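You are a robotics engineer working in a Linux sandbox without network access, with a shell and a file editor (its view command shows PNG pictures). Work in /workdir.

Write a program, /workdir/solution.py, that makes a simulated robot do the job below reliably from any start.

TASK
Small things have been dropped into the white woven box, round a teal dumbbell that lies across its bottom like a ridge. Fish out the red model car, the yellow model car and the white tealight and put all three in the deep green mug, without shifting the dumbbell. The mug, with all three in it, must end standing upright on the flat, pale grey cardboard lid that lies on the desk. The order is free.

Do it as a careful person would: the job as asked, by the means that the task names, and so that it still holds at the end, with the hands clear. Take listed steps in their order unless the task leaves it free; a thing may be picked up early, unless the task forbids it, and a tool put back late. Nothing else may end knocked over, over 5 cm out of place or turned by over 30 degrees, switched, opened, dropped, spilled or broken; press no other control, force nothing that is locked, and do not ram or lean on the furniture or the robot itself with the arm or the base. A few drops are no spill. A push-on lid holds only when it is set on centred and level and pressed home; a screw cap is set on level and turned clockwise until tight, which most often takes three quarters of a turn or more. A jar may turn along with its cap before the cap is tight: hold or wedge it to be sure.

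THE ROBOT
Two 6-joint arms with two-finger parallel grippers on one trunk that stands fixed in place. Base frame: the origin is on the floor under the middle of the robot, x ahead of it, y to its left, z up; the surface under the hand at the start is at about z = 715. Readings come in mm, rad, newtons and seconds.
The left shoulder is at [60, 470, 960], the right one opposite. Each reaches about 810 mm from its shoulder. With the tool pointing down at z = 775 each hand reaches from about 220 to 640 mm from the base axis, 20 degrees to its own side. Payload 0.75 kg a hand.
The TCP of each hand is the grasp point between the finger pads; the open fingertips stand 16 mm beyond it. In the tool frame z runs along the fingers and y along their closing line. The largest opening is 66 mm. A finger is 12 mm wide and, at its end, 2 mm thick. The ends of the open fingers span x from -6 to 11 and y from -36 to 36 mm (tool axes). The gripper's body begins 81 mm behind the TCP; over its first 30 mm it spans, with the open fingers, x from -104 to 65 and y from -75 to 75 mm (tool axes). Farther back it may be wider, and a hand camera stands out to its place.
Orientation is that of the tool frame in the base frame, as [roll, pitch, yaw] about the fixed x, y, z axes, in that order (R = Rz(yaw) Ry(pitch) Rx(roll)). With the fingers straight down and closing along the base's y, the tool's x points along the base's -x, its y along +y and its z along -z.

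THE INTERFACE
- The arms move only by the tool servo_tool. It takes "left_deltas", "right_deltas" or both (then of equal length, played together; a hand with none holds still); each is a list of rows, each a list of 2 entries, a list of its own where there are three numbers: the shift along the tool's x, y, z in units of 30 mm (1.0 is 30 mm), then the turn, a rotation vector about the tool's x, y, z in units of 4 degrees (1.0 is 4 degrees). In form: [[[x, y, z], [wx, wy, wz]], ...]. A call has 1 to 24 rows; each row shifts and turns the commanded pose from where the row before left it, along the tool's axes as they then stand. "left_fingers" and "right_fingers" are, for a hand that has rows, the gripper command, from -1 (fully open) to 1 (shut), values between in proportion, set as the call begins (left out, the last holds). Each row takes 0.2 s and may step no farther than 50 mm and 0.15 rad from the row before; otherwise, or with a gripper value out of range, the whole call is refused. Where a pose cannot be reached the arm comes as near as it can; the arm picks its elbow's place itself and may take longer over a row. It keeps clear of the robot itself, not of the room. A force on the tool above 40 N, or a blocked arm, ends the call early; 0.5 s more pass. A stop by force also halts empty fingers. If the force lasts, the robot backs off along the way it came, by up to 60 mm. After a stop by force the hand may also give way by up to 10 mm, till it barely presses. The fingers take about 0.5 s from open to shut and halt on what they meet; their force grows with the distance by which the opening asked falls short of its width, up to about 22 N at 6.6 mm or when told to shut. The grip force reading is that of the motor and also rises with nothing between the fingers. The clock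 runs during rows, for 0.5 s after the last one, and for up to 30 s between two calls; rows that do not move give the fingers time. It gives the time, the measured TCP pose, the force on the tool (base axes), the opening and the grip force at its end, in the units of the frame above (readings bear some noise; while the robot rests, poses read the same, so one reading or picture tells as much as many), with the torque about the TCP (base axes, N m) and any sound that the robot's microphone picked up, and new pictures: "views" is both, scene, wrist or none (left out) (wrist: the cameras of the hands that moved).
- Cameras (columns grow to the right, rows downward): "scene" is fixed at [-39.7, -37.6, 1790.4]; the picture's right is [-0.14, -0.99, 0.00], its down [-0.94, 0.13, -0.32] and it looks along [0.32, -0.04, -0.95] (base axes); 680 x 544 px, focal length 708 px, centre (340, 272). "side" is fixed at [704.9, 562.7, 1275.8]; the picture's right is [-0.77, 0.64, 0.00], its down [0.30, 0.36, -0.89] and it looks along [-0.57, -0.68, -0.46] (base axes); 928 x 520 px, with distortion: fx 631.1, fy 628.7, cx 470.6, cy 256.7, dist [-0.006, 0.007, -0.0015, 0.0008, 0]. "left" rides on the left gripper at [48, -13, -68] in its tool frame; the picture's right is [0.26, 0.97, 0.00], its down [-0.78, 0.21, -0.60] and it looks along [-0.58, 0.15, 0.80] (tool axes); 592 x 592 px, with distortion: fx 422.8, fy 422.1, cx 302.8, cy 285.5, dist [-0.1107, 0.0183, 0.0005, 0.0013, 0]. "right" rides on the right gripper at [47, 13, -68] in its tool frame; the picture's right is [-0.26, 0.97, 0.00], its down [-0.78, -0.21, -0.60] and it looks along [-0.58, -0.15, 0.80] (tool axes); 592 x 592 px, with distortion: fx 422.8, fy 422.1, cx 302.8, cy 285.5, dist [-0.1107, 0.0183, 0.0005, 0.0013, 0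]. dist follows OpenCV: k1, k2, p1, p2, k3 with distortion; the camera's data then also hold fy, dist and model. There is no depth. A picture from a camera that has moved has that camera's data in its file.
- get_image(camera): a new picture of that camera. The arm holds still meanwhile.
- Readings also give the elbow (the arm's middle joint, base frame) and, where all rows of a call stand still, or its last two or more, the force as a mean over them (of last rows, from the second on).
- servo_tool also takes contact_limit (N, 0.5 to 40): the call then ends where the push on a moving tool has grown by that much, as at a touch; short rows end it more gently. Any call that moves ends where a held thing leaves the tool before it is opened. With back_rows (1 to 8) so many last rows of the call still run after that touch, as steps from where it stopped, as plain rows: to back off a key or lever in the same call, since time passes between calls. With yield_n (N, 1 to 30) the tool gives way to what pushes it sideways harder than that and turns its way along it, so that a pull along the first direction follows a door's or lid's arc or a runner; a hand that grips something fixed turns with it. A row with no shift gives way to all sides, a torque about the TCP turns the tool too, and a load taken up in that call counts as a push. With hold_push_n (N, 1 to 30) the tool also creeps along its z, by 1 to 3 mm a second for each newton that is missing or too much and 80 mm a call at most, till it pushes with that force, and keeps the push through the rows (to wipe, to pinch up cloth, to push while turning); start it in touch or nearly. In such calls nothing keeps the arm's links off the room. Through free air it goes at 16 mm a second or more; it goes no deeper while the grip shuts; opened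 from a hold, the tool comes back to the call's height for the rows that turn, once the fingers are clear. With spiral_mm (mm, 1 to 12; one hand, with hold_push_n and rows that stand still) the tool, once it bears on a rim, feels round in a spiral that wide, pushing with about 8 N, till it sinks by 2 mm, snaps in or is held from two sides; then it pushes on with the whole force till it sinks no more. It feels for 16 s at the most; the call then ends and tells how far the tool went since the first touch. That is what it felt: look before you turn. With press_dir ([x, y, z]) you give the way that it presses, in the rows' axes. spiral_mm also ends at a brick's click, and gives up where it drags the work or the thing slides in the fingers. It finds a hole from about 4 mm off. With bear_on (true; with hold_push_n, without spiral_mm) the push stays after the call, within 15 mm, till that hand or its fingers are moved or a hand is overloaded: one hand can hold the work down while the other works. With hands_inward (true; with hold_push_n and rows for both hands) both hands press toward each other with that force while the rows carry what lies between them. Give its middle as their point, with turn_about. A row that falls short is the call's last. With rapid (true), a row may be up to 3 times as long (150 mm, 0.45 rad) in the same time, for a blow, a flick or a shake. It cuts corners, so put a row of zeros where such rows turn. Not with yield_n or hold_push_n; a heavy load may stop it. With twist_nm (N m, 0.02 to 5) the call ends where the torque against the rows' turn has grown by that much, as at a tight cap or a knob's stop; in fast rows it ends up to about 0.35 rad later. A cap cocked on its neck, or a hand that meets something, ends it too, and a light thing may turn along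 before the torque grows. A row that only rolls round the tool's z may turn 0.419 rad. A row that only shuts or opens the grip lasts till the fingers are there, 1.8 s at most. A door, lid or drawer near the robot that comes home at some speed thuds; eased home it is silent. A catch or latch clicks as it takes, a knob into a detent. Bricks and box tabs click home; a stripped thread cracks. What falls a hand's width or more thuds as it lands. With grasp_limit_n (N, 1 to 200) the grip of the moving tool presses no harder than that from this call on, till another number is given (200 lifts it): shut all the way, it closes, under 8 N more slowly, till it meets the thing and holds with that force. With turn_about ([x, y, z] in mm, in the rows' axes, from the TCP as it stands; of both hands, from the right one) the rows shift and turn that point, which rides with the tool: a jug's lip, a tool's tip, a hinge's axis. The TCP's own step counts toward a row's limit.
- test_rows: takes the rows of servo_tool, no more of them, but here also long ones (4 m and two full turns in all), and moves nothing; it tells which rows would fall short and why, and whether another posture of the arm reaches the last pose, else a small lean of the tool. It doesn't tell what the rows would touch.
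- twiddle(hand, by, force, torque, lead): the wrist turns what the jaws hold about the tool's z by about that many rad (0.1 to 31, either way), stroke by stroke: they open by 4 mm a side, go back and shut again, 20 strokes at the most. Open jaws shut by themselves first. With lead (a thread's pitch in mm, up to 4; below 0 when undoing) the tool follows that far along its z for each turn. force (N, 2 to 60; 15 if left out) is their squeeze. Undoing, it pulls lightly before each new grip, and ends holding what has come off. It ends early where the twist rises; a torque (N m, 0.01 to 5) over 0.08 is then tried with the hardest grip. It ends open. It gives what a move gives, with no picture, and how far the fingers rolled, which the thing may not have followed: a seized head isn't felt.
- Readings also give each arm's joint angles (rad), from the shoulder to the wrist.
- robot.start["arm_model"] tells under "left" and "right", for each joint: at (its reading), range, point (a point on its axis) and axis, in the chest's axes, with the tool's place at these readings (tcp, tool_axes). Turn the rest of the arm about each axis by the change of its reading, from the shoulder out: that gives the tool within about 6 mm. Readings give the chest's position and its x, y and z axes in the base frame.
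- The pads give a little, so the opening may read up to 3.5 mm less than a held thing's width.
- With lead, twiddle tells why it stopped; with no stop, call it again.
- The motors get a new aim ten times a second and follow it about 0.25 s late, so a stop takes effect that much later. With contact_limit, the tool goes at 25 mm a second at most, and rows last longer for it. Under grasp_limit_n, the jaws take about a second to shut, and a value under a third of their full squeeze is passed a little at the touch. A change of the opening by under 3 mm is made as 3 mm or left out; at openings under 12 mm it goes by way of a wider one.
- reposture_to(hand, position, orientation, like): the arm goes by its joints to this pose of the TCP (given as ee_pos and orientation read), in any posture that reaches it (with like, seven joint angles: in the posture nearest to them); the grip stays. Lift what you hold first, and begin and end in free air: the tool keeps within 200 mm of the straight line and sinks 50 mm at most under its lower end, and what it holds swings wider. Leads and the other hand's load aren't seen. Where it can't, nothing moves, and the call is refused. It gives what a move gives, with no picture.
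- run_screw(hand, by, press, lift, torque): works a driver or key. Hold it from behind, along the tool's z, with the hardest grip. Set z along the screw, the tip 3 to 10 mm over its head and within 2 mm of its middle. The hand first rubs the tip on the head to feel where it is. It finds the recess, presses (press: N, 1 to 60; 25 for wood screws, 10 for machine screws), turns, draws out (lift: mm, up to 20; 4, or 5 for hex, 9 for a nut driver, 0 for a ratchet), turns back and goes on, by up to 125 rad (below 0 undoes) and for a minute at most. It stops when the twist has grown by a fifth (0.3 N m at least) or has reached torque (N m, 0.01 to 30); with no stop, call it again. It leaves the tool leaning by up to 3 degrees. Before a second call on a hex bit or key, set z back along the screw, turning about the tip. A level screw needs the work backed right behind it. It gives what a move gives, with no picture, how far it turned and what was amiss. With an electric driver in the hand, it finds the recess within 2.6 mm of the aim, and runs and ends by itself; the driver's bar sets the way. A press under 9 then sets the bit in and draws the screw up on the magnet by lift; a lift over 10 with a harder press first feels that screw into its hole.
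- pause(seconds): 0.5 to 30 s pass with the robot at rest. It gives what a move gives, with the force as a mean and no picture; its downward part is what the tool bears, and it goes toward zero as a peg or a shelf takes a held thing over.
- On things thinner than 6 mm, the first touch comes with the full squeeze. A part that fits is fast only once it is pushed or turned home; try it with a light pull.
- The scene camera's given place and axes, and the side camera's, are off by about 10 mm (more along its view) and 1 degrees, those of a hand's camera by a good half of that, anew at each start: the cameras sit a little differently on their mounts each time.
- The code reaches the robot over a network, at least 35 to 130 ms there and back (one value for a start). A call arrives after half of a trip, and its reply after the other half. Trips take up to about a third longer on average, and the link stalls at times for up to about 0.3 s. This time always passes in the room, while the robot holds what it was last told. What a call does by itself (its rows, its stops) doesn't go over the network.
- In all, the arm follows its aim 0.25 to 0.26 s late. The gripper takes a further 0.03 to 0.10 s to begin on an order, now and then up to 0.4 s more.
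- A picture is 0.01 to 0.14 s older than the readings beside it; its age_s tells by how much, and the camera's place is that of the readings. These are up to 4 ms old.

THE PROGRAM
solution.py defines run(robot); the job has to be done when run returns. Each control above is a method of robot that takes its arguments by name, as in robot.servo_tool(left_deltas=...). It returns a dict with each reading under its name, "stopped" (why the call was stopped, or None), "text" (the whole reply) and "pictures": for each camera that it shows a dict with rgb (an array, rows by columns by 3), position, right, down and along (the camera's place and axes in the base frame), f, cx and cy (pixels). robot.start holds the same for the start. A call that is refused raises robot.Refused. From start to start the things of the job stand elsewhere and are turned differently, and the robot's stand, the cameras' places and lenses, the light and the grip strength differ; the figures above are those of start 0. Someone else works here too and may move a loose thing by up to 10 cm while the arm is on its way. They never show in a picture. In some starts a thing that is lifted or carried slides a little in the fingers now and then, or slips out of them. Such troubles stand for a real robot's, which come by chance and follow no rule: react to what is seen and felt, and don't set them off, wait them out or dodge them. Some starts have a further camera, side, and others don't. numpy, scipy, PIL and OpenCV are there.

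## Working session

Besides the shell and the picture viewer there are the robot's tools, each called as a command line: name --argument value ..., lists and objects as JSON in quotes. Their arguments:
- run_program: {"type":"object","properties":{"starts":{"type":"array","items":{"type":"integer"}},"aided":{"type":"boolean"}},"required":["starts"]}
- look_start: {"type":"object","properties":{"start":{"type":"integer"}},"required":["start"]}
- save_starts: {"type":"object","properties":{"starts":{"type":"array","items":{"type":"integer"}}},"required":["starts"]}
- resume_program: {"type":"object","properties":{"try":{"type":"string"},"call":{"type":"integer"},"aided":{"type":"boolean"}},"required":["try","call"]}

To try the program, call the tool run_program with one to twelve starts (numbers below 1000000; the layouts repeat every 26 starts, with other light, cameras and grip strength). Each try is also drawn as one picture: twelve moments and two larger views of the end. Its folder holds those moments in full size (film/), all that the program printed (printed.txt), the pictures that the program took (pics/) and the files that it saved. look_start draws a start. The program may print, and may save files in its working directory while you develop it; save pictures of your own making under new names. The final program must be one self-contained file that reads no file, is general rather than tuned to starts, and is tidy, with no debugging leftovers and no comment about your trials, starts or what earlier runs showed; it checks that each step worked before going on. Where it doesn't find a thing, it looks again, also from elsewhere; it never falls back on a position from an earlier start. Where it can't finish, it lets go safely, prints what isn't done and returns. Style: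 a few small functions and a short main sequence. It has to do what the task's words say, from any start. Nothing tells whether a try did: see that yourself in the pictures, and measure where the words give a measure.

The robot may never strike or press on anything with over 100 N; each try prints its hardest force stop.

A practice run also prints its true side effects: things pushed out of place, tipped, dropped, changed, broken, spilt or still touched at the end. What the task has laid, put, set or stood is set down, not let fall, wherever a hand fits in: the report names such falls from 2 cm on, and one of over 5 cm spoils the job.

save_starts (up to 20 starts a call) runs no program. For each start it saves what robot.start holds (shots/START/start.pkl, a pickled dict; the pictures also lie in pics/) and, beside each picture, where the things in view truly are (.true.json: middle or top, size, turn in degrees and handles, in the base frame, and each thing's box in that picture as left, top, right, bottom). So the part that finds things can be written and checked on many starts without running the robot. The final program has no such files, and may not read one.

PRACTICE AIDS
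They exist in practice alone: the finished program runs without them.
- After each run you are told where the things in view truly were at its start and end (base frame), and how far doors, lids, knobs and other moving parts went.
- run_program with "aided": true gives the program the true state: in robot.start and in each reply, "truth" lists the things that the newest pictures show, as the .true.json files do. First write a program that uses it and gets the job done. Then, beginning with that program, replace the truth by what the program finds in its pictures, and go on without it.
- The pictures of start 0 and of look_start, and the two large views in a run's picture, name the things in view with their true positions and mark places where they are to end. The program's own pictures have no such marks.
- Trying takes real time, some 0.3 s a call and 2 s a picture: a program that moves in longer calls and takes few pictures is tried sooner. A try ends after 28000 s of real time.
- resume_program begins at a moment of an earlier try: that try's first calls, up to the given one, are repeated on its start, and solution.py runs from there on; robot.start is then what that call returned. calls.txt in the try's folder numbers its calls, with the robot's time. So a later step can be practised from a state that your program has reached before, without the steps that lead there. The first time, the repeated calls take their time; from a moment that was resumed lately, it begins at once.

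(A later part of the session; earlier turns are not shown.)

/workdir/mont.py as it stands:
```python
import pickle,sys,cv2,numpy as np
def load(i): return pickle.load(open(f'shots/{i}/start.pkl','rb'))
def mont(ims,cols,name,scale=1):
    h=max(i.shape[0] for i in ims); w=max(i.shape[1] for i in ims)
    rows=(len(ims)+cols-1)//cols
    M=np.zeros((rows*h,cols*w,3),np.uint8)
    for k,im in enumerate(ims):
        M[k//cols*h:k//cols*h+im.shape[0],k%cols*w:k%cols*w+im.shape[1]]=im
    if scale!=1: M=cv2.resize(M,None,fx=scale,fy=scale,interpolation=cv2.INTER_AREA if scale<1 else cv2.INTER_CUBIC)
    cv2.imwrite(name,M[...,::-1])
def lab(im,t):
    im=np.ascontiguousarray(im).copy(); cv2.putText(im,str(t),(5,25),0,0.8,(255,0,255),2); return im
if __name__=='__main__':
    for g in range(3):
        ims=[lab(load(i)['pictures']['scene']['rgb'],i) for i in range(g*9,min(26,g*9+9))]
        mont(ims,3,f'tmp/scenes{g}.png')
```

View /workdir/tmp/scenes0.png

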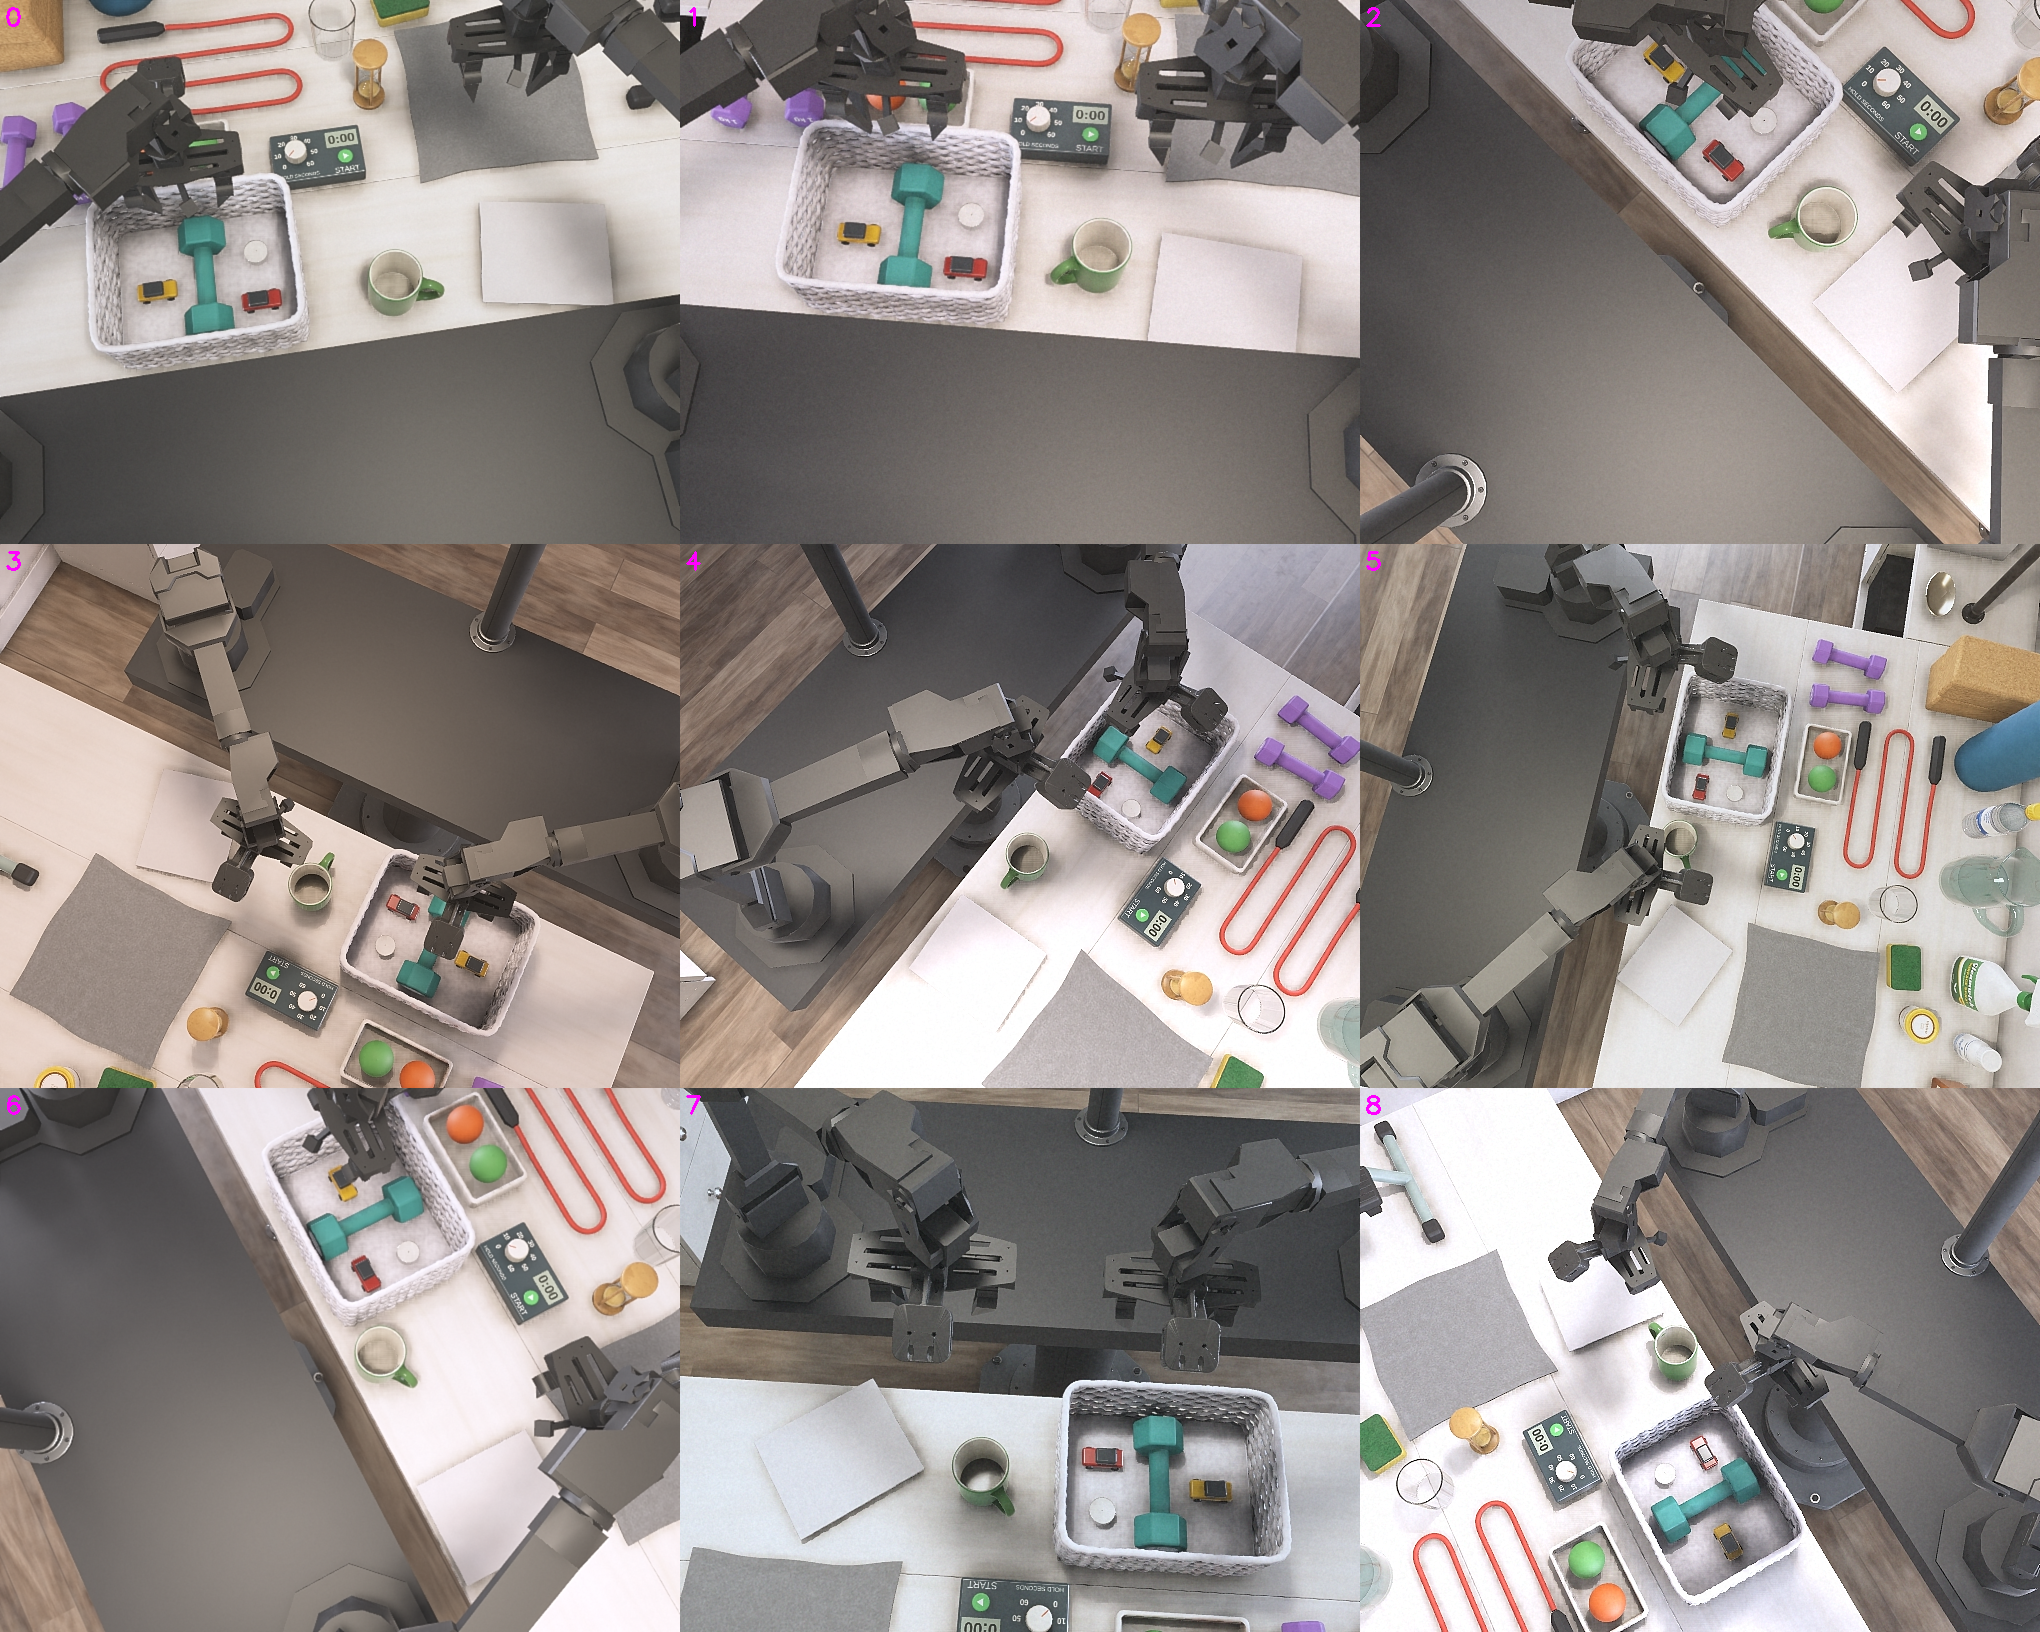

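View /workdir/tmp/scenes1.png

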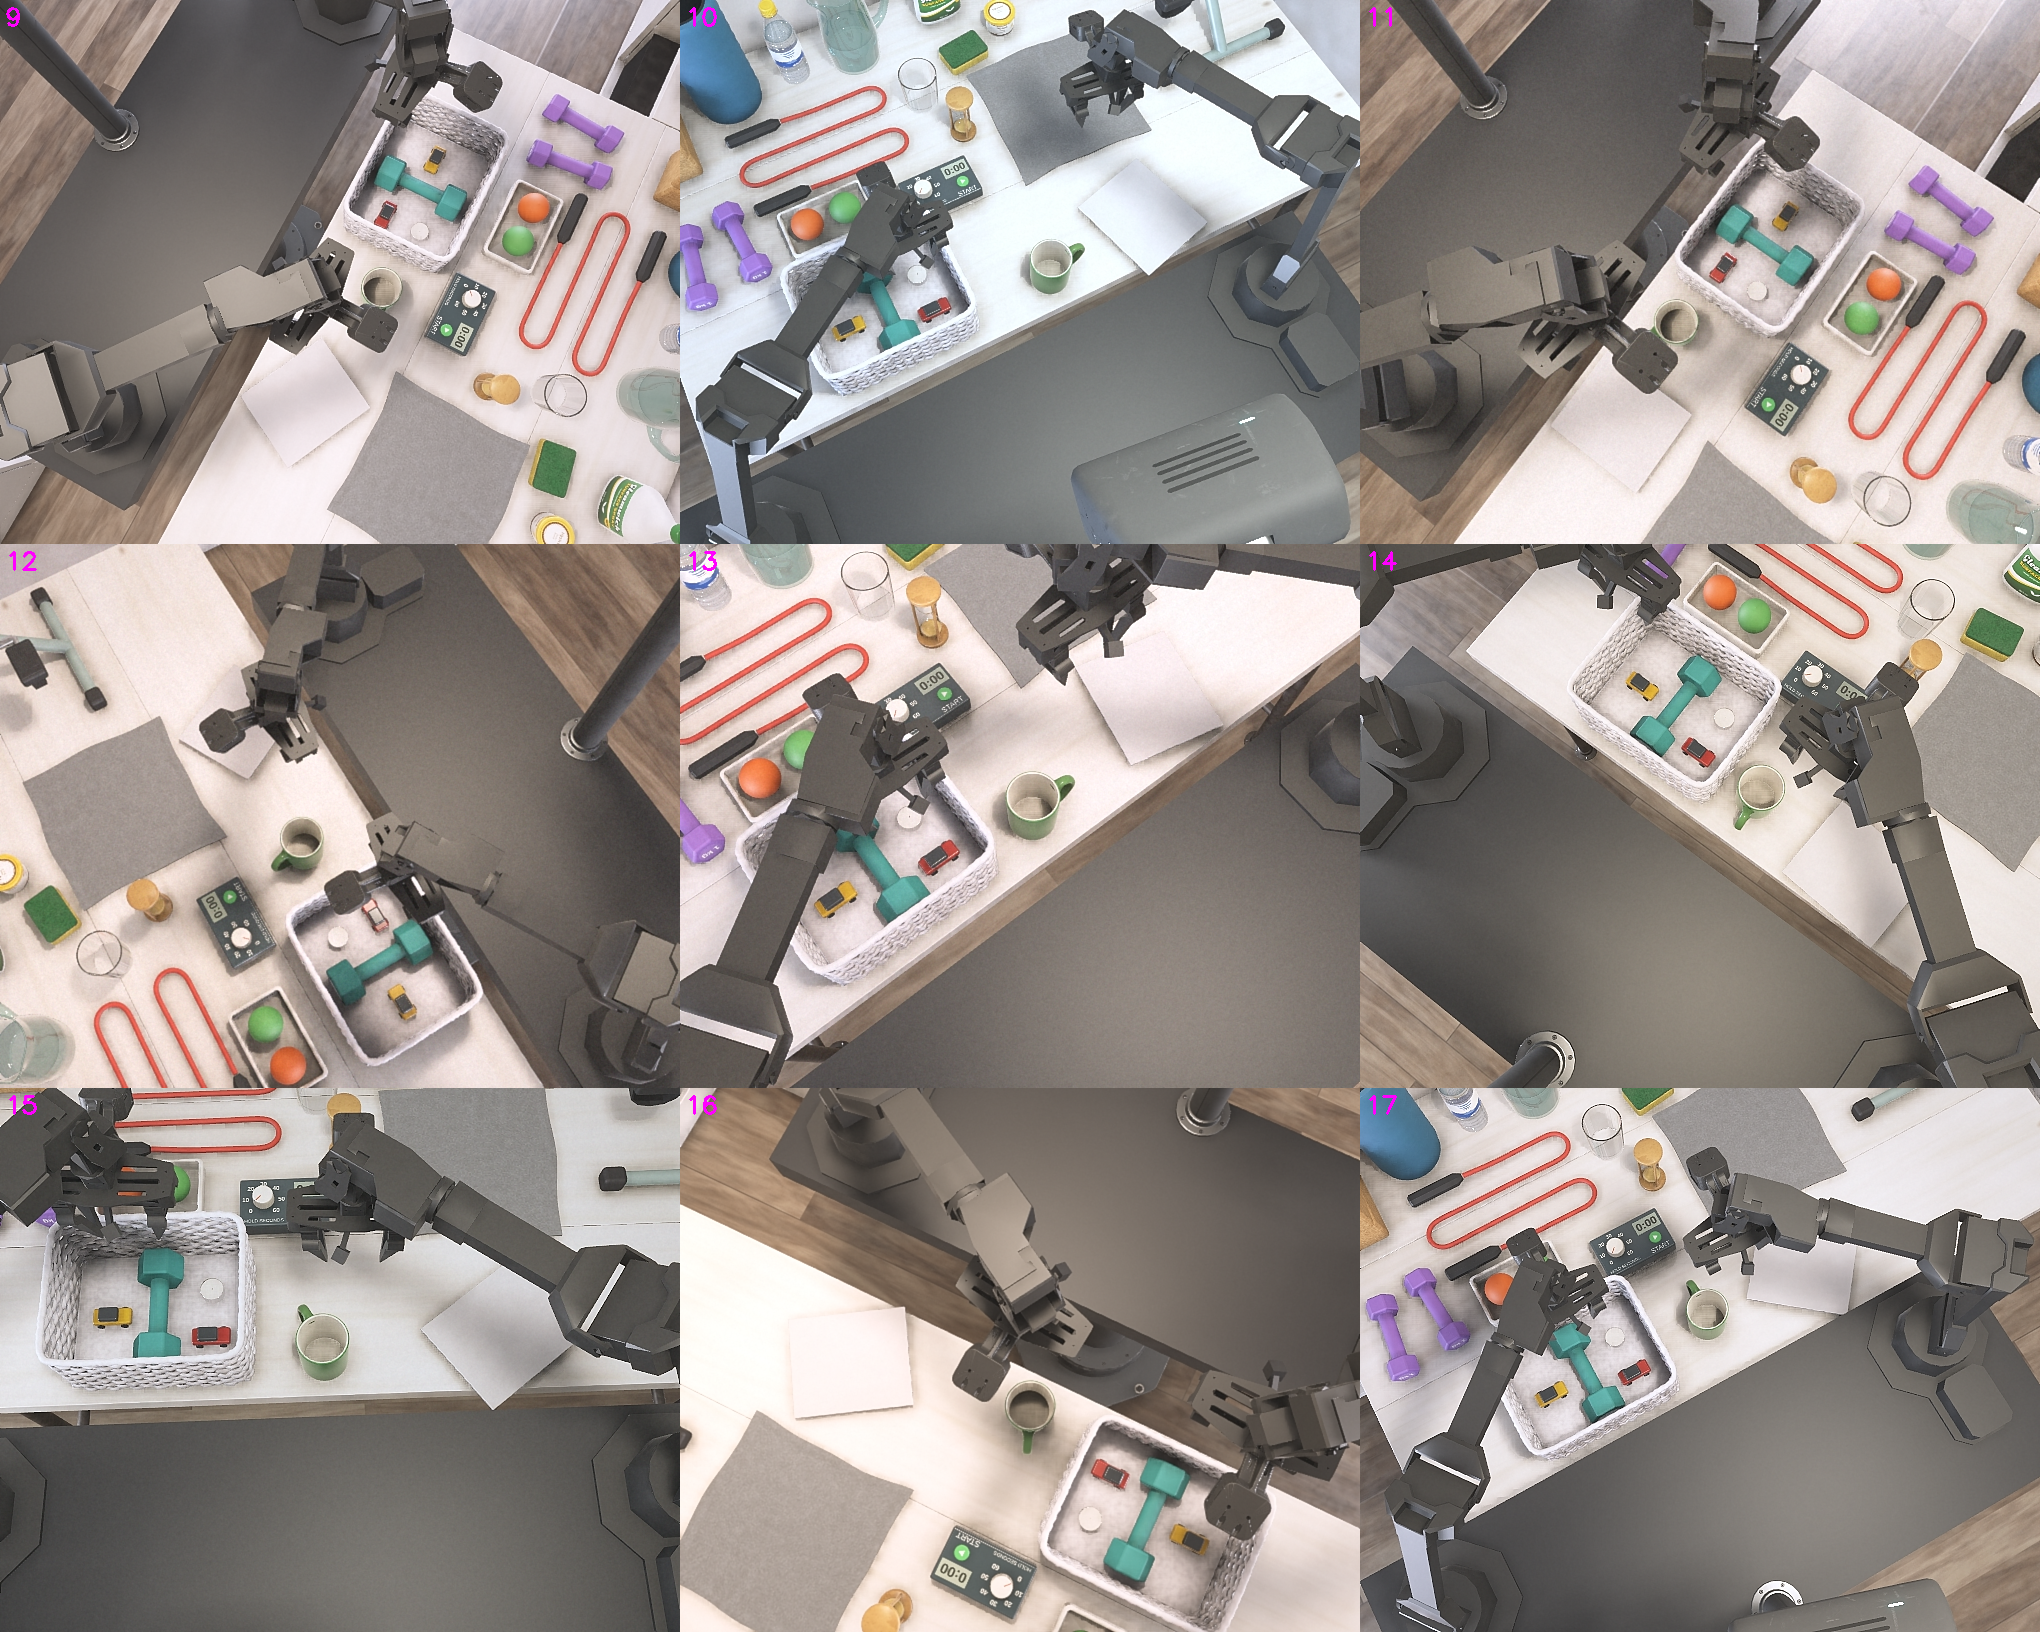

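View /workdir/tmp/scenes2.png

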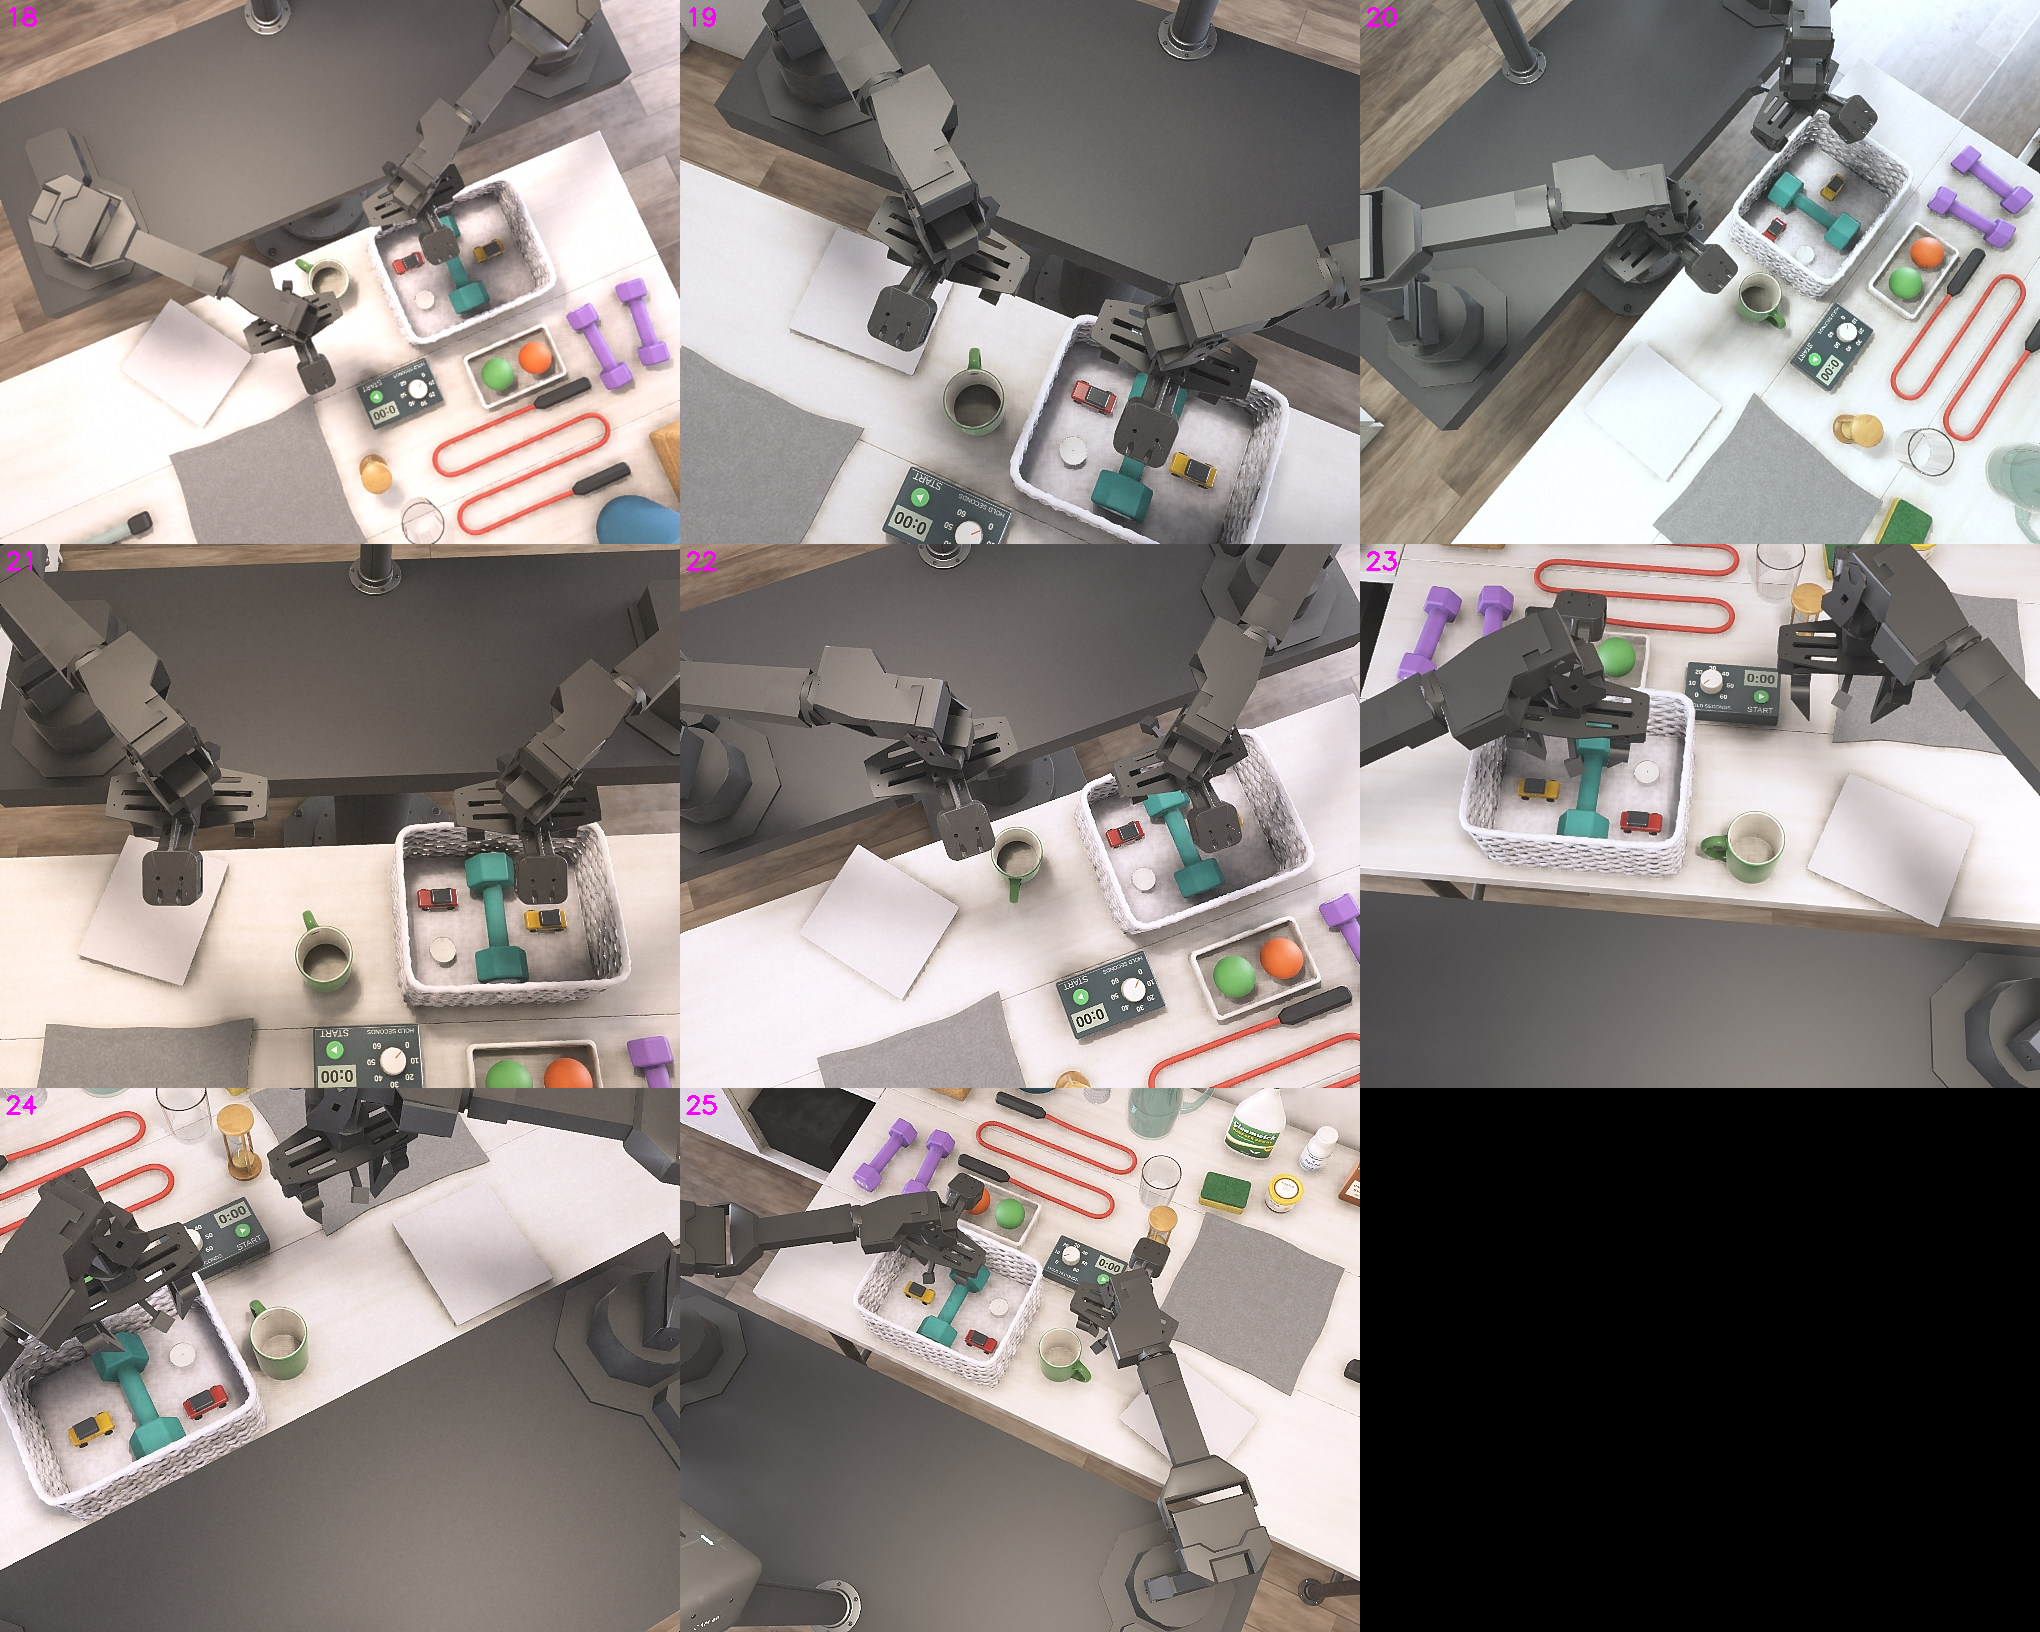

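```bash
cd /workdir; cat > truth.py <<'E'
import json,glob,pickle
def things(i):
    seen={}
    for f in sorted(glob.glob(f'shots/{i}/pics/*.true.json')):
        for t in json.load(open(f))['things']:
            seen.setdefault((t['name'],tuple(t['centre'])),t)
    return list(seen.values())
if __name__=='__main__':
  for i in range(26):
    T=things(i); s=pickle.load(open(f'shots/{i}/start.pkl','rb'))
    o=f'{i}: '
    for n in ['woven box','dumbbell','model car','tealight','mug','box lid']:
        for t in T:
            if t['name']==n: o+=f"{n[:5]} {[int(x) for x in t['centre']]} y{int(t['yaw'])} "+(f"s{[int(x) for x in t['size']]} " if n in('mug','box lid') else '')+(f"t{t['tilt']}" if t['tilt'] else '')+'|'
    print(o)
E
python3 truth.py; python3 -c "
from truth import *
S=set()
for i in range(26):
    for t in things(i):
        if 'size' in t: S.add((t['name'],tuple(t['size']),tuple(t['foot_top_z'])))
for s in sorted(S): print(s)
"
```

```text
0: woven [330, 150, 782] y-90 |dumbb [330, 150, 756] y0 |model [330, 230, 738] y-90 |model [290, 70, 738] y-90 |teali [370, 70, 731] y-90 |mug [268, -151, 762] y-110 s[116, 78, 95] |box l [302, -384, 721] y-11 s[172, 202, 13] |
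1: woven [330, 150, 782] y-90 |dumbb [330, 150, 756] y0 |model [330, 230, 738] y-90 |model [290, 70, 738] y-90 |teali [370, 70, 731] y-90 |mug [300, -102, 762] y122 s[116, 78, 95] |box l [274, -300, 721] y174 s[172, 202, 13] |
2: woven [380, 150, 782] y-90 |dumbb [380, 150, 756] y0 |model [380, 230, 738] y-90 |model [340, 70, 738] y-90 |teali [420, 70, 731] y-90 |mug [355, -79, 762] y150 s[116, 78, 95] |box l [385, -249, 721] y88 s[172, 202, 13] |
3: woven [380, 150, 782] y-90 |dumbb [380, 150, 756] y0 |model [380, 230, 738] y-90 |model [340, 70, 738] y-90 |teali [420, 70, 731] y-90 |mug [369, -99, 762] y173 s[116, 78, 95] |box l [374, -371, 721] y103 s[172, 202, 13] |
4: woven [380, 150, 782] y-90 |dumbb [380, 150, 756] y0 |model [380, 230, 738] y-90 |model [340, 70, 738] y-90 |teali [420, 70, 731] y-90 |mug [320, -162, 762] y-91 s[116, 78, 95] |box l [364, -353, 721] y94 s[172, 202, 13] |
5: woven [430, 200, 782] y-90 |dumbb [430, 200, 756] y0 |model [430, 280, 738] y-90 |model [390, 120, 738] y-90 |teali [470, 120, 731] y-90 |mug [377, -32, 762] y-62 s[116, 78, 95] |box l [412, -284, 721] y154 s[172, 202, 13] |
6: woven [380, 100, 782] y-90 |dumbb [380, 100, 756] y0 |model [380, 180, 738] y-90 |model [340, 20, 738] y-90 |teali [420, 20, 731] y-90 |mug [296, -134, 762] y-68 s[116, 78, 95] |box l [347, -413, 721] y90 s[172, 202, 13] |
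7: woven [380, 100, 782] y-90 |dumbb [380, 100, 756] y0 |model [380, 180, 738] y-90 |model [340, 20, 738] y-90 |teali [420, 20, 731] y-90 |mug [396, -146, 762] y39 s[116, 78, 95] |box l [358, -377, 721] y-145 s[172, 202, 13] |
8: woven [430, 150, 782] y-90 |dumbb [430, 150, 756] y0 |model [430, 230, 738] y-90 |model [390, 70, 738] y-90 |teali [470, 70, 731] y-90 |mug [349, -132, 762] y-76 s[116, 78, 95] |box l [413, -311, 721] y85 s[172, 202, 13] |
9: woven [380, 200, 782] y-90 |dumbb [380, 200, 756] y0 |model [380, 280, 738] y-90 |model [340, 120, 738] y-90 |teali [420, 120, 731] y-90 |mug [410, -52, 762] y-65 s[116, 78, 95] |box l [369, -302, 721] y-27 s[172, 202, 13] |
10: woven [380, 150, 782] y-90 |dumbb [380, 150, 756] y0 |model [380, 230, 738] y-90 |model [340, 70, 738] y-90 |teali [420, 70, 731] y-90 |mug [306, -180, 762] y-86 s[116, 78, 95] |box l [335, -391, 721] y-75 s[172, 202, 13] |
11: woven [380, 100, 782] y-90 |dumbb [380, 100, 756] y0 |model [380, 180, 738] y-90 |model [340, 20, 738] y-90 |teali [420, 20, 731] y-90 |mug [326, -141, 762] y-120 s[116, 78, 95] |box l [354, -328, 721] y90 s[172, 202, 13] |
12: woven [330, 150, 782] y-90 |dumbb [330, 150, 756] y0 |model [330, 230, 738] y-90 |model [290, 70, 738] y-90 |teali [370, 70, 731] y-90 |mug [358, -107, 762] y12 s[116, 78, 95] |box l [315, -416, 721] y118 s[172, 202, 13] |
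13: woven [380, 150, 782] y-90 |dumbb [380, 150, 756] y0 |model [380, 230, 738] y-90 |model [340, 70, 738] y-90 |teali [420, 70, 731] y-90 |mug [308, -104, 762] y-94 s[116, 78, 95] |box l [362, -370, 721] y-102 s[172, 202, 13] |
14: woven [380, 200, 782] y-90 |dumbb [380, 200, 756] y0 |model [380, 280, 738] y-90 |model [340, 120, 738] y-90 |teali [420, 120, 731] y-90 |mug [318, -16, 762] y-175 s[116, 78, 95] |box l [331, -236, 721] y-5 s[172, 202, 13] |
15: woven [380, 250, 782] y-90 |dumbb [380, 250, 756] y0 |model [380, 330, 738] y-90 |model [340, 170, 738] y-90 |teali [420, 170, 731] y-90 |mug [317, -1, 762] y27 s[116, 78, 95] |box l [333, -296, 721] y-143 s[172, 202, 13] |
16: woven [430, 200, 782] y-90 |dumbb [430, 200, 756] y0 |model [430, 280, 738] y-90 |model [390, 120, 738] y-90 |teali [470, 120, 731] y-90 |mug [369, -40, 762] y22 s[116, 78, 95] |box l [411, -359, 721] y32 s[172, 202, 13] |
17: woven [330, 100, 782] y-90 |dumbb [330, 100, 756] y0 |model [330, 180, 738] y-90 |model [290, 20, 738] y-90 |teali [370, 20, 731] y-90 |mug [331, -155, 762] y0 s[116, 78, 95] |box l [317, -377, 721] y141 s[172, 202, 13] |
18: woven [380, 150, 782] y-90 |dumbb [380, 150, 756] y0 |model [380, 230, 738] y-90 |model [340, 70, 738] y-90 |teali [420, 70, 731] y-90 |mug [300, -103, 762] y-146 s[116, 78, 95] |box l [349, -415, 721] y122 s[172, 202, 13] |
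19: woven [380, 150, 782] y-90 |dumbb [380, 150, 756] y0 |model [380, 230, 738] y-90 |model [340, 70, 738] y-90 |teali [420, 70, 731] y-90 |mug [401, -84, 762] y-155 s[116, 78, 95] |box l [330, -285, 721] y2 s[172, 202, 13] |
20: woven [430, 150, 782] y-90 |dumbb [430, 150, 756] y0 |model [430, 230, 738] y-90 |model [390, 70, 738] y-90 |teali [470, 70, 731] y-90 |mug [468, -75, 762] y-13 s[116, 78, 95] |box l [423, -358, 721] y91 s[172, 202, 13] |
21: woven [380, 150, 782] y-90 |dumbb [380, 150, 756] y0 |model [380, 230, 738] y-90 |model [340, 70, 738] y-90 |teali [420, 70, 731] y-90 |mug [418, -111, 762] y-160 s[116, 78, 95] |box l [335, -367, 721] y72 s[172, 202, 13] |
22: woven [380, 200, 782] y-90 |dumbb [380, 200, 756] y0 |model [380, 280, 738] y-90 |model [340, 120, 738] y-90 |teali [420, 120, 731] y-90 |mug [335, -70, 762] y-24 s[116, 78, 95] |box l [334, -308, 721] y-51 s[172, 202, 13] |
23: woven [380, 100, 782] y-90 |dumbb [380, 100, 756] y0 |model [380, 180, 738] y-90 |model [340, 20, 738] y-90 |teali [420, 20, 731] y-90 |mug [300, -129, 762] y94 s[116, 78, 95] |box l [335, -352, 721] y-21 s[172, 202, 13] |
24: woven [330, 150, 782] y-90 |dumbb [330, 150, 756] y0 |model [330, 230, 738] y-90 |model [290, 70, 738] y-90 |teali [370, 70, 731] y-90 |mug [323, -59, 762] y6 s[116, 78, 95] |box l [323, -398, 721] y90 s[172, 202, 13] |
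25: woven [380, 100, 782] y-90 |dumbb [380, 100, 756] y0 |model [380, 180, 738] y-90 |model [340, 20, 738] y-90 |teali [420, 20, 731] y-90 |mug [364, -153, 762] y-106 s[116, 78, 95] |box l [373, -405, 721] y-15 s[172, 202, 13] |
('ball tray', (180.0, 110.0, 30.0), (715.0, 745.0))
('box lid', (172.0, 202.0, 13.0), (715.0, 728.0))
('dumbbell', (187.0, 74.0, 65.0), (723.0, 788.0))
('hourglass', (56.0, 56.0, 125.0), (715.0, 840.0))
('massage ball', (63.0, 63.0, 63.0), (721.0, 784.0))
('model car', (62.0, 28.0, 22.0), (727.0, 749.0))
('mug', (116.0, 78.0, 95.0), (715.0, 810.0))
('stretch timer', (150.0, 90.0, 36.0), (715.0, 751.0))
('tealight', (38.0, 38.0, 17.0), (723.0, 740.0))
('woven box', (300.0, 240.0, 135.0), (715.0, 850.0))
```

```bash
cd /workdir
cat > solution.py <<'E'
import numpy as np, pickle
from scipy.spatial.transform import Rotation as Rot
np.set_printoptions(precision=1,suppress=True)
def pose(r,h): return np.array(r[h+'_ee_pos']), Rot.from_euler('xyz',r[h+'_orientation'])
class A:
    def __init__(s,robot):
        s.robot=robot; s.r=robot.start; s.cmd={h:pose(s.r,h) for h in('left','right')}
    def move(s,h,p,R,step=30,**kw):
        p0,R0=s.cmd[h]; p=np.array(p,float)
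        rv=(R0.inv()*R).as_rotvec()
        n=max(1,int(np.ceil(max(np.linalg.norm(p-p0)/step,np.linalg.norm(rv)/0.12))))
        rows=[]
        for k in range(n):
            Rk=R0*Rot.from_rotvec(rv*k/n)
            rows.append([(Rk.inv().apply((p-p0)/n)/30).tolist(),(np.degrees(rv/n)/4).tolist()])
        for k in range(0,n,24):
            s.r=s.robot.servo_tool(**{h+'_deltas':rows[k:k+24]},**kw)
        s.cmd[h]=(p,R)
        pm,Rm=pose(s.r,h)
        print(h,'cmd',p,'err',pm-p,np.degrees((Rm*R.inv()).as_rotvec()),'F',s.r[h+'_wrist_force'],s.r['stopped'],s.r['time_s'])
def down(yaw=0): return Rot.from_euler('z',yaw,degrees=True)*Rot.from_euler('xyz',[np.pi,0,np.pi])
def run(robot):
    a=A(robot)
    a.move('left',a.cmd['left'][0]+[0,0,0],a.cmd['left'][1]); print(a.r['text'])
    for k in range(3): a.move('left',a.cmd['left'][0],a.cmd['left'][1])
    for k in range(3): a.move('left',a.cmd['left'][0]+[0,0,-20],a.cmd['left'][1])
    for k in range(3): a.move('left',a.cmd['left'][0]+[0,2,0],a.cmd['left'][1])
    for k in range(3): a.move('left',a.cmd['left'][0]+[0,-2,0],a.cmd['left'][1])
    for k in range(3): a.move('left',a.cmd['left'][0]+[0,0,20],a.cmd['left'][1])
    print(robot.test_rows(left_deltas=[[[0,-10,0],[0,0,0]]]))
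    # left camera looks horizontally at right hand
    cam_along=np.array([-0.58,0.15,0.80]); cam_right=np.array([0.26,0.97,0]); 
    Rl=Rot.from_euler('x',-55,degrees=True)*down(-90)
    a.move('left',[350,130,1000],Rl)
    log=[]
    for yaw in (0,45,90,135,-45,-90):
        a.move('right',[380,-130,940],down(yaw))
        r=robot.get_image(camera='left'); log.append({k:v for k,v in r.items()})
    a.move('right',[380,-130,940],down(-90),right_fingers=0.15)
    r=robot.get_image(camera='left'); log.append(r); print(r['text'])
    a.move('right',[380,-130,940],down(90),right_fingers=0.15)
    r=robot.get_image(camera='left'); log.append(r)
    r=robot.get_image(camera='side'); log.append(r)
    pickle.dump(log,open('log.pkl','wb'))
E
```

```text
(no output)
```

run_program --starts '[0]' --aided true

```text
start 0: the program ran to its end; ended at 42 s after 37 calls; force stops 0; side effects: none; picture: runs/003_start0/film.png
truly, at the start (base frame, mm): model car middle [330.0, 230.0, 738.0], turned -90.0 degrees; mug middle [268.0, -151.0, 762.0], turned -110.0 degrees; model car middle [290.0, 70.0, 738.0], turned -90.0 degrees; tealight middle [370.0, 70.0, 731.0], turned -90.0 degrees; box lid middle [302.0, -384.0, 721.0], turned -11.0 degrees; dumbbell middle [330.0, 150.0, 756.0], turned 0.0 degrees; woven box middle [330.0, 150.0, 782.0], turned -90.0 degrees; model car rear wheels middle [290.0, 89.0, 729.0], turned to -0.0 degrees (shut 0.0, open 360.0); model car front wheels middle [290.0, 51.0, 729.0], turned to -0.0 degrees (shut 0.0, open 360.0); model car front wheels middle [330.0, 211.0, 729.0], turned to -0.0 degrees (shut 0.0, open 360.0); model car rear wheels middle [330.0, 249.0, 729.0], turned to -0.0 degrees (shut 0.0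, open 360.0); timer dial middle [525.0, -15.0, 759.0], turned to 0.0 degrees (shut 0.0, open 270.0); massage ball middle [560.0, 140.0, 752.0], turned -90.0 degrees; start key middle [507.0, -95.0, 751.0], slid to -0.0 (shut 0.0, open 2.0); massage ball middle [560.0, 220.0, 752.0], turned -90.0 degrees; hourglass middle [635.0, -155.0, 777.0], turned -90.0 degrees
truly, at the end (base frame, mm): model car middle [330.0, 230.0, 738.0], turned -90.0 degrees; mug middle [268.0, -151.0, 762.0], turned -110.0 degrees; model car middle [290.0, 70.0, 738.0], turned -90.0 degrees; tealight middle [370.0, 70.0, 731.0], turned -90.0 degrees; box lid middle [302.0, -384.0, 721.0], turned -11.0 degrees; dumbbell middle [330.0, 150.0, 756.0], turned 0.0 degrees; start key middle [507.0, -95.0, 751.0], slid to -0.0 (shut 0.0, open 2.0); woven box middle [330.0, 150.0, 782.0], turned -90.0 degrees; timer dial middle [525.0, -15.0, 759.0], turned to 0.0 degrees (shut 0.0, open 270.0); stretch timer middle [520.0, -50.0, 733.0], turned -90.0 degrees; model car rear wheels middle [290.0, 89.0, 729.0], turned to -0.0 degrees (shut 0.0, open 360.0); model car front wheels middle [330.0, 211.0, 729.0], turned to -0.0 degrees (shut 0.0, open 360.0); model car front wheels middle [290.0, 51.0, 729.0], turned to -0.0 degrees (shut 0.0, open 360.0); hourglass middle [635.0, -155.0, 777.0], turned -90.0 degrees; massage ball middle [560.0, 140.0, 752.0], turned -90.0 degrees; massage ball middle [560.0, 220.0, 752.0], turned -90.0 degrees
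truly, parts that move: model car rear wheels turns from 0 (shut) to 360 (open) degrees: -0 at the start, -0 to -0 on the way, -0 at the end; model car front wheels turns from 0 (shut) to 360 (open) degrees: -0 at the start, -0 to -0 on the way, -0 at the end; model car front wheels turns from 0 (shut) to 360 (open) degrees: -0 at the start, -0 to -0 on the way, -0 at the end; model car rear wheels turns from 0 (shut) to 360 (open) degrees: -0 at the start, -0 to -0 on the way, -0 at the end; timer dial turns from 0 (shut) to 270 (open) degrees: 0 at the start, 0 to 0 on the way, 0 at the end; start key slides from 0 (shut) to 2 (open) mm: -0 at the start, -0 to -0 on the way, -0 at the end; model car rear wheels turns from 0 (shut) to 360 (open) degrees: -0 at the start, -0 to -0 on the way, -0 at the end
], 'yaw': -90.0, 'tilt': 0, 'foot_top_z': [715.0, 850.0]}, {'name': 'model car rear wheels', 'centre': [290.0, 89.0, 729.0], 'moves': 'turns', 'axis': [1.0, 0.0, 0.0], 'pivot': [290.0, 89.0, 729.0], 'now': -0.0, 'shut_open': [0.0, 360.0]}, {'name': 'model car front wheels', 'centre': [290.0, 51.0, 729.0], 'moves': 'turns', 'axis': [1.0, 0.0, 0.0], 'pivot': [290.0, 51.0, 729.0], 'now': -0.0, 'shut_open': [0.0, 360.0]}, {'name': 'model car front wheels', 'centre': [330.0, 211.0, 729.0], 'moves': 'turns', 'axis': [1.0, 0.0, 0.0], 'pivot': [330.0, 211.0, 729.0], 'now': -0.0, 'shut_open': [0.0, 360.0]}, {'name': 'model car rear wheels', 'centre': [330.0, 249.0, 729.0], 'moves': 'turns', 'axis': [1.0, 0.0, 0.0], 'pivot': [330.0, 249.0, 729.0], 'now': -0.0, 'shut_open': [0.0, 360.0]}, {'name': 'timer dial', 'centre': [525.0, -15.0, 759.0], 'handles': [[525.0, -15.0, 760.0]], 'moves': 'turns', 'axis': [0.0, 0.0, -1.0], 'pivot': [525.0, -15.0, 750.0], 'now': 0.0, 'shut_open': [0.0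, 270.0]}, {'name': 'massage ball', 'centre': [560.0, 140.0, 752.0], 'size': [63.0, 63.0, 63.0], 'yaw': -90.0, 'tilt': 0, 'foot_top_z': [721.0, 784.0]}, {'name': 'massage ball', 'centre': [560.0, 220.0, 752.0], 'size': [63.0, 63.0, 63.0], 'yaw': -90.0, 'tilt': 0, 'foot_top_z': [721.0, 784.0]}, {'name': 'start key', 'centre': [507.0, -95.0, 751.0], 'handles': [[507.0, -95.0, 754.0]], 'moves': 'slides', 'axis': [0.0, 0.0, -1.0], 'now': -0.0, 'shut_open': [0.0, 2.0]}, {'name': 'ball tray', 'centre': [560.0, 180.0, 730.0], 'size': [180.0, 110.0, 30.0], 'yaw': -90.0, 'tilt': 0, 'foot_top_z': [715.0, 745.0]}], 'pictures': {}}
left cmd [ 350.  130. 1000.] err [ 0.4 -1.1  8.9] [-0.6 -0.9  0. ] F [-0.1, -1.8, 5.6] None 16.6
right cmd [ 380. -130.  940.] err [-0.8 -5.   3.1] [-0.6 -0.   0.2] F [-11.7, -12.4, -2.2] None 18.6
right cmd [ 380. -130.  940.] err [ 0.1 -1.7  1.8] [-0.2 -0.2 -0.4] F [-4.1, -5.6, 0.2] None 20.7
right cmd [ 380. -130.  940.] err [ 0.  -1.4  1.8] [-0.2 -0.2 -0.3] F [-5.0, -4.5, 0.0] None 22.8
right cmd [ 380. -130.  940.] err [ 0.8 -0.6  1.6] [-0.1 -0.3 -0.3] F [-5.3, -5.9, -1.9] None 24.9
right cmd [ 380. -130.  940.] err [ 0.5 -0.9  1.1] [-0.2 -0.3  0.5] F [3.3, 4.5, 4.0] None 31.6
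right cmd [ 380. -130.  940.] err [ 0.3 -1.   0.7] [-0.2 -0.3  0.3] F [6.9, 6.1, 5.2] None 33.7
right cmd [ 380. -130.  940.] err [ 0.3 -1.2  0.5] [-0.2 -0.3  0.2] F [4.8, 6.1, 3.1] None 34.8
taken
right cmd [ 380. -130.  940.] err [ 0.5 -0.3  1.2] [-0.1 -0.3 -0.4] F [-5.5, -7.3, -1.6] None 41.5
```

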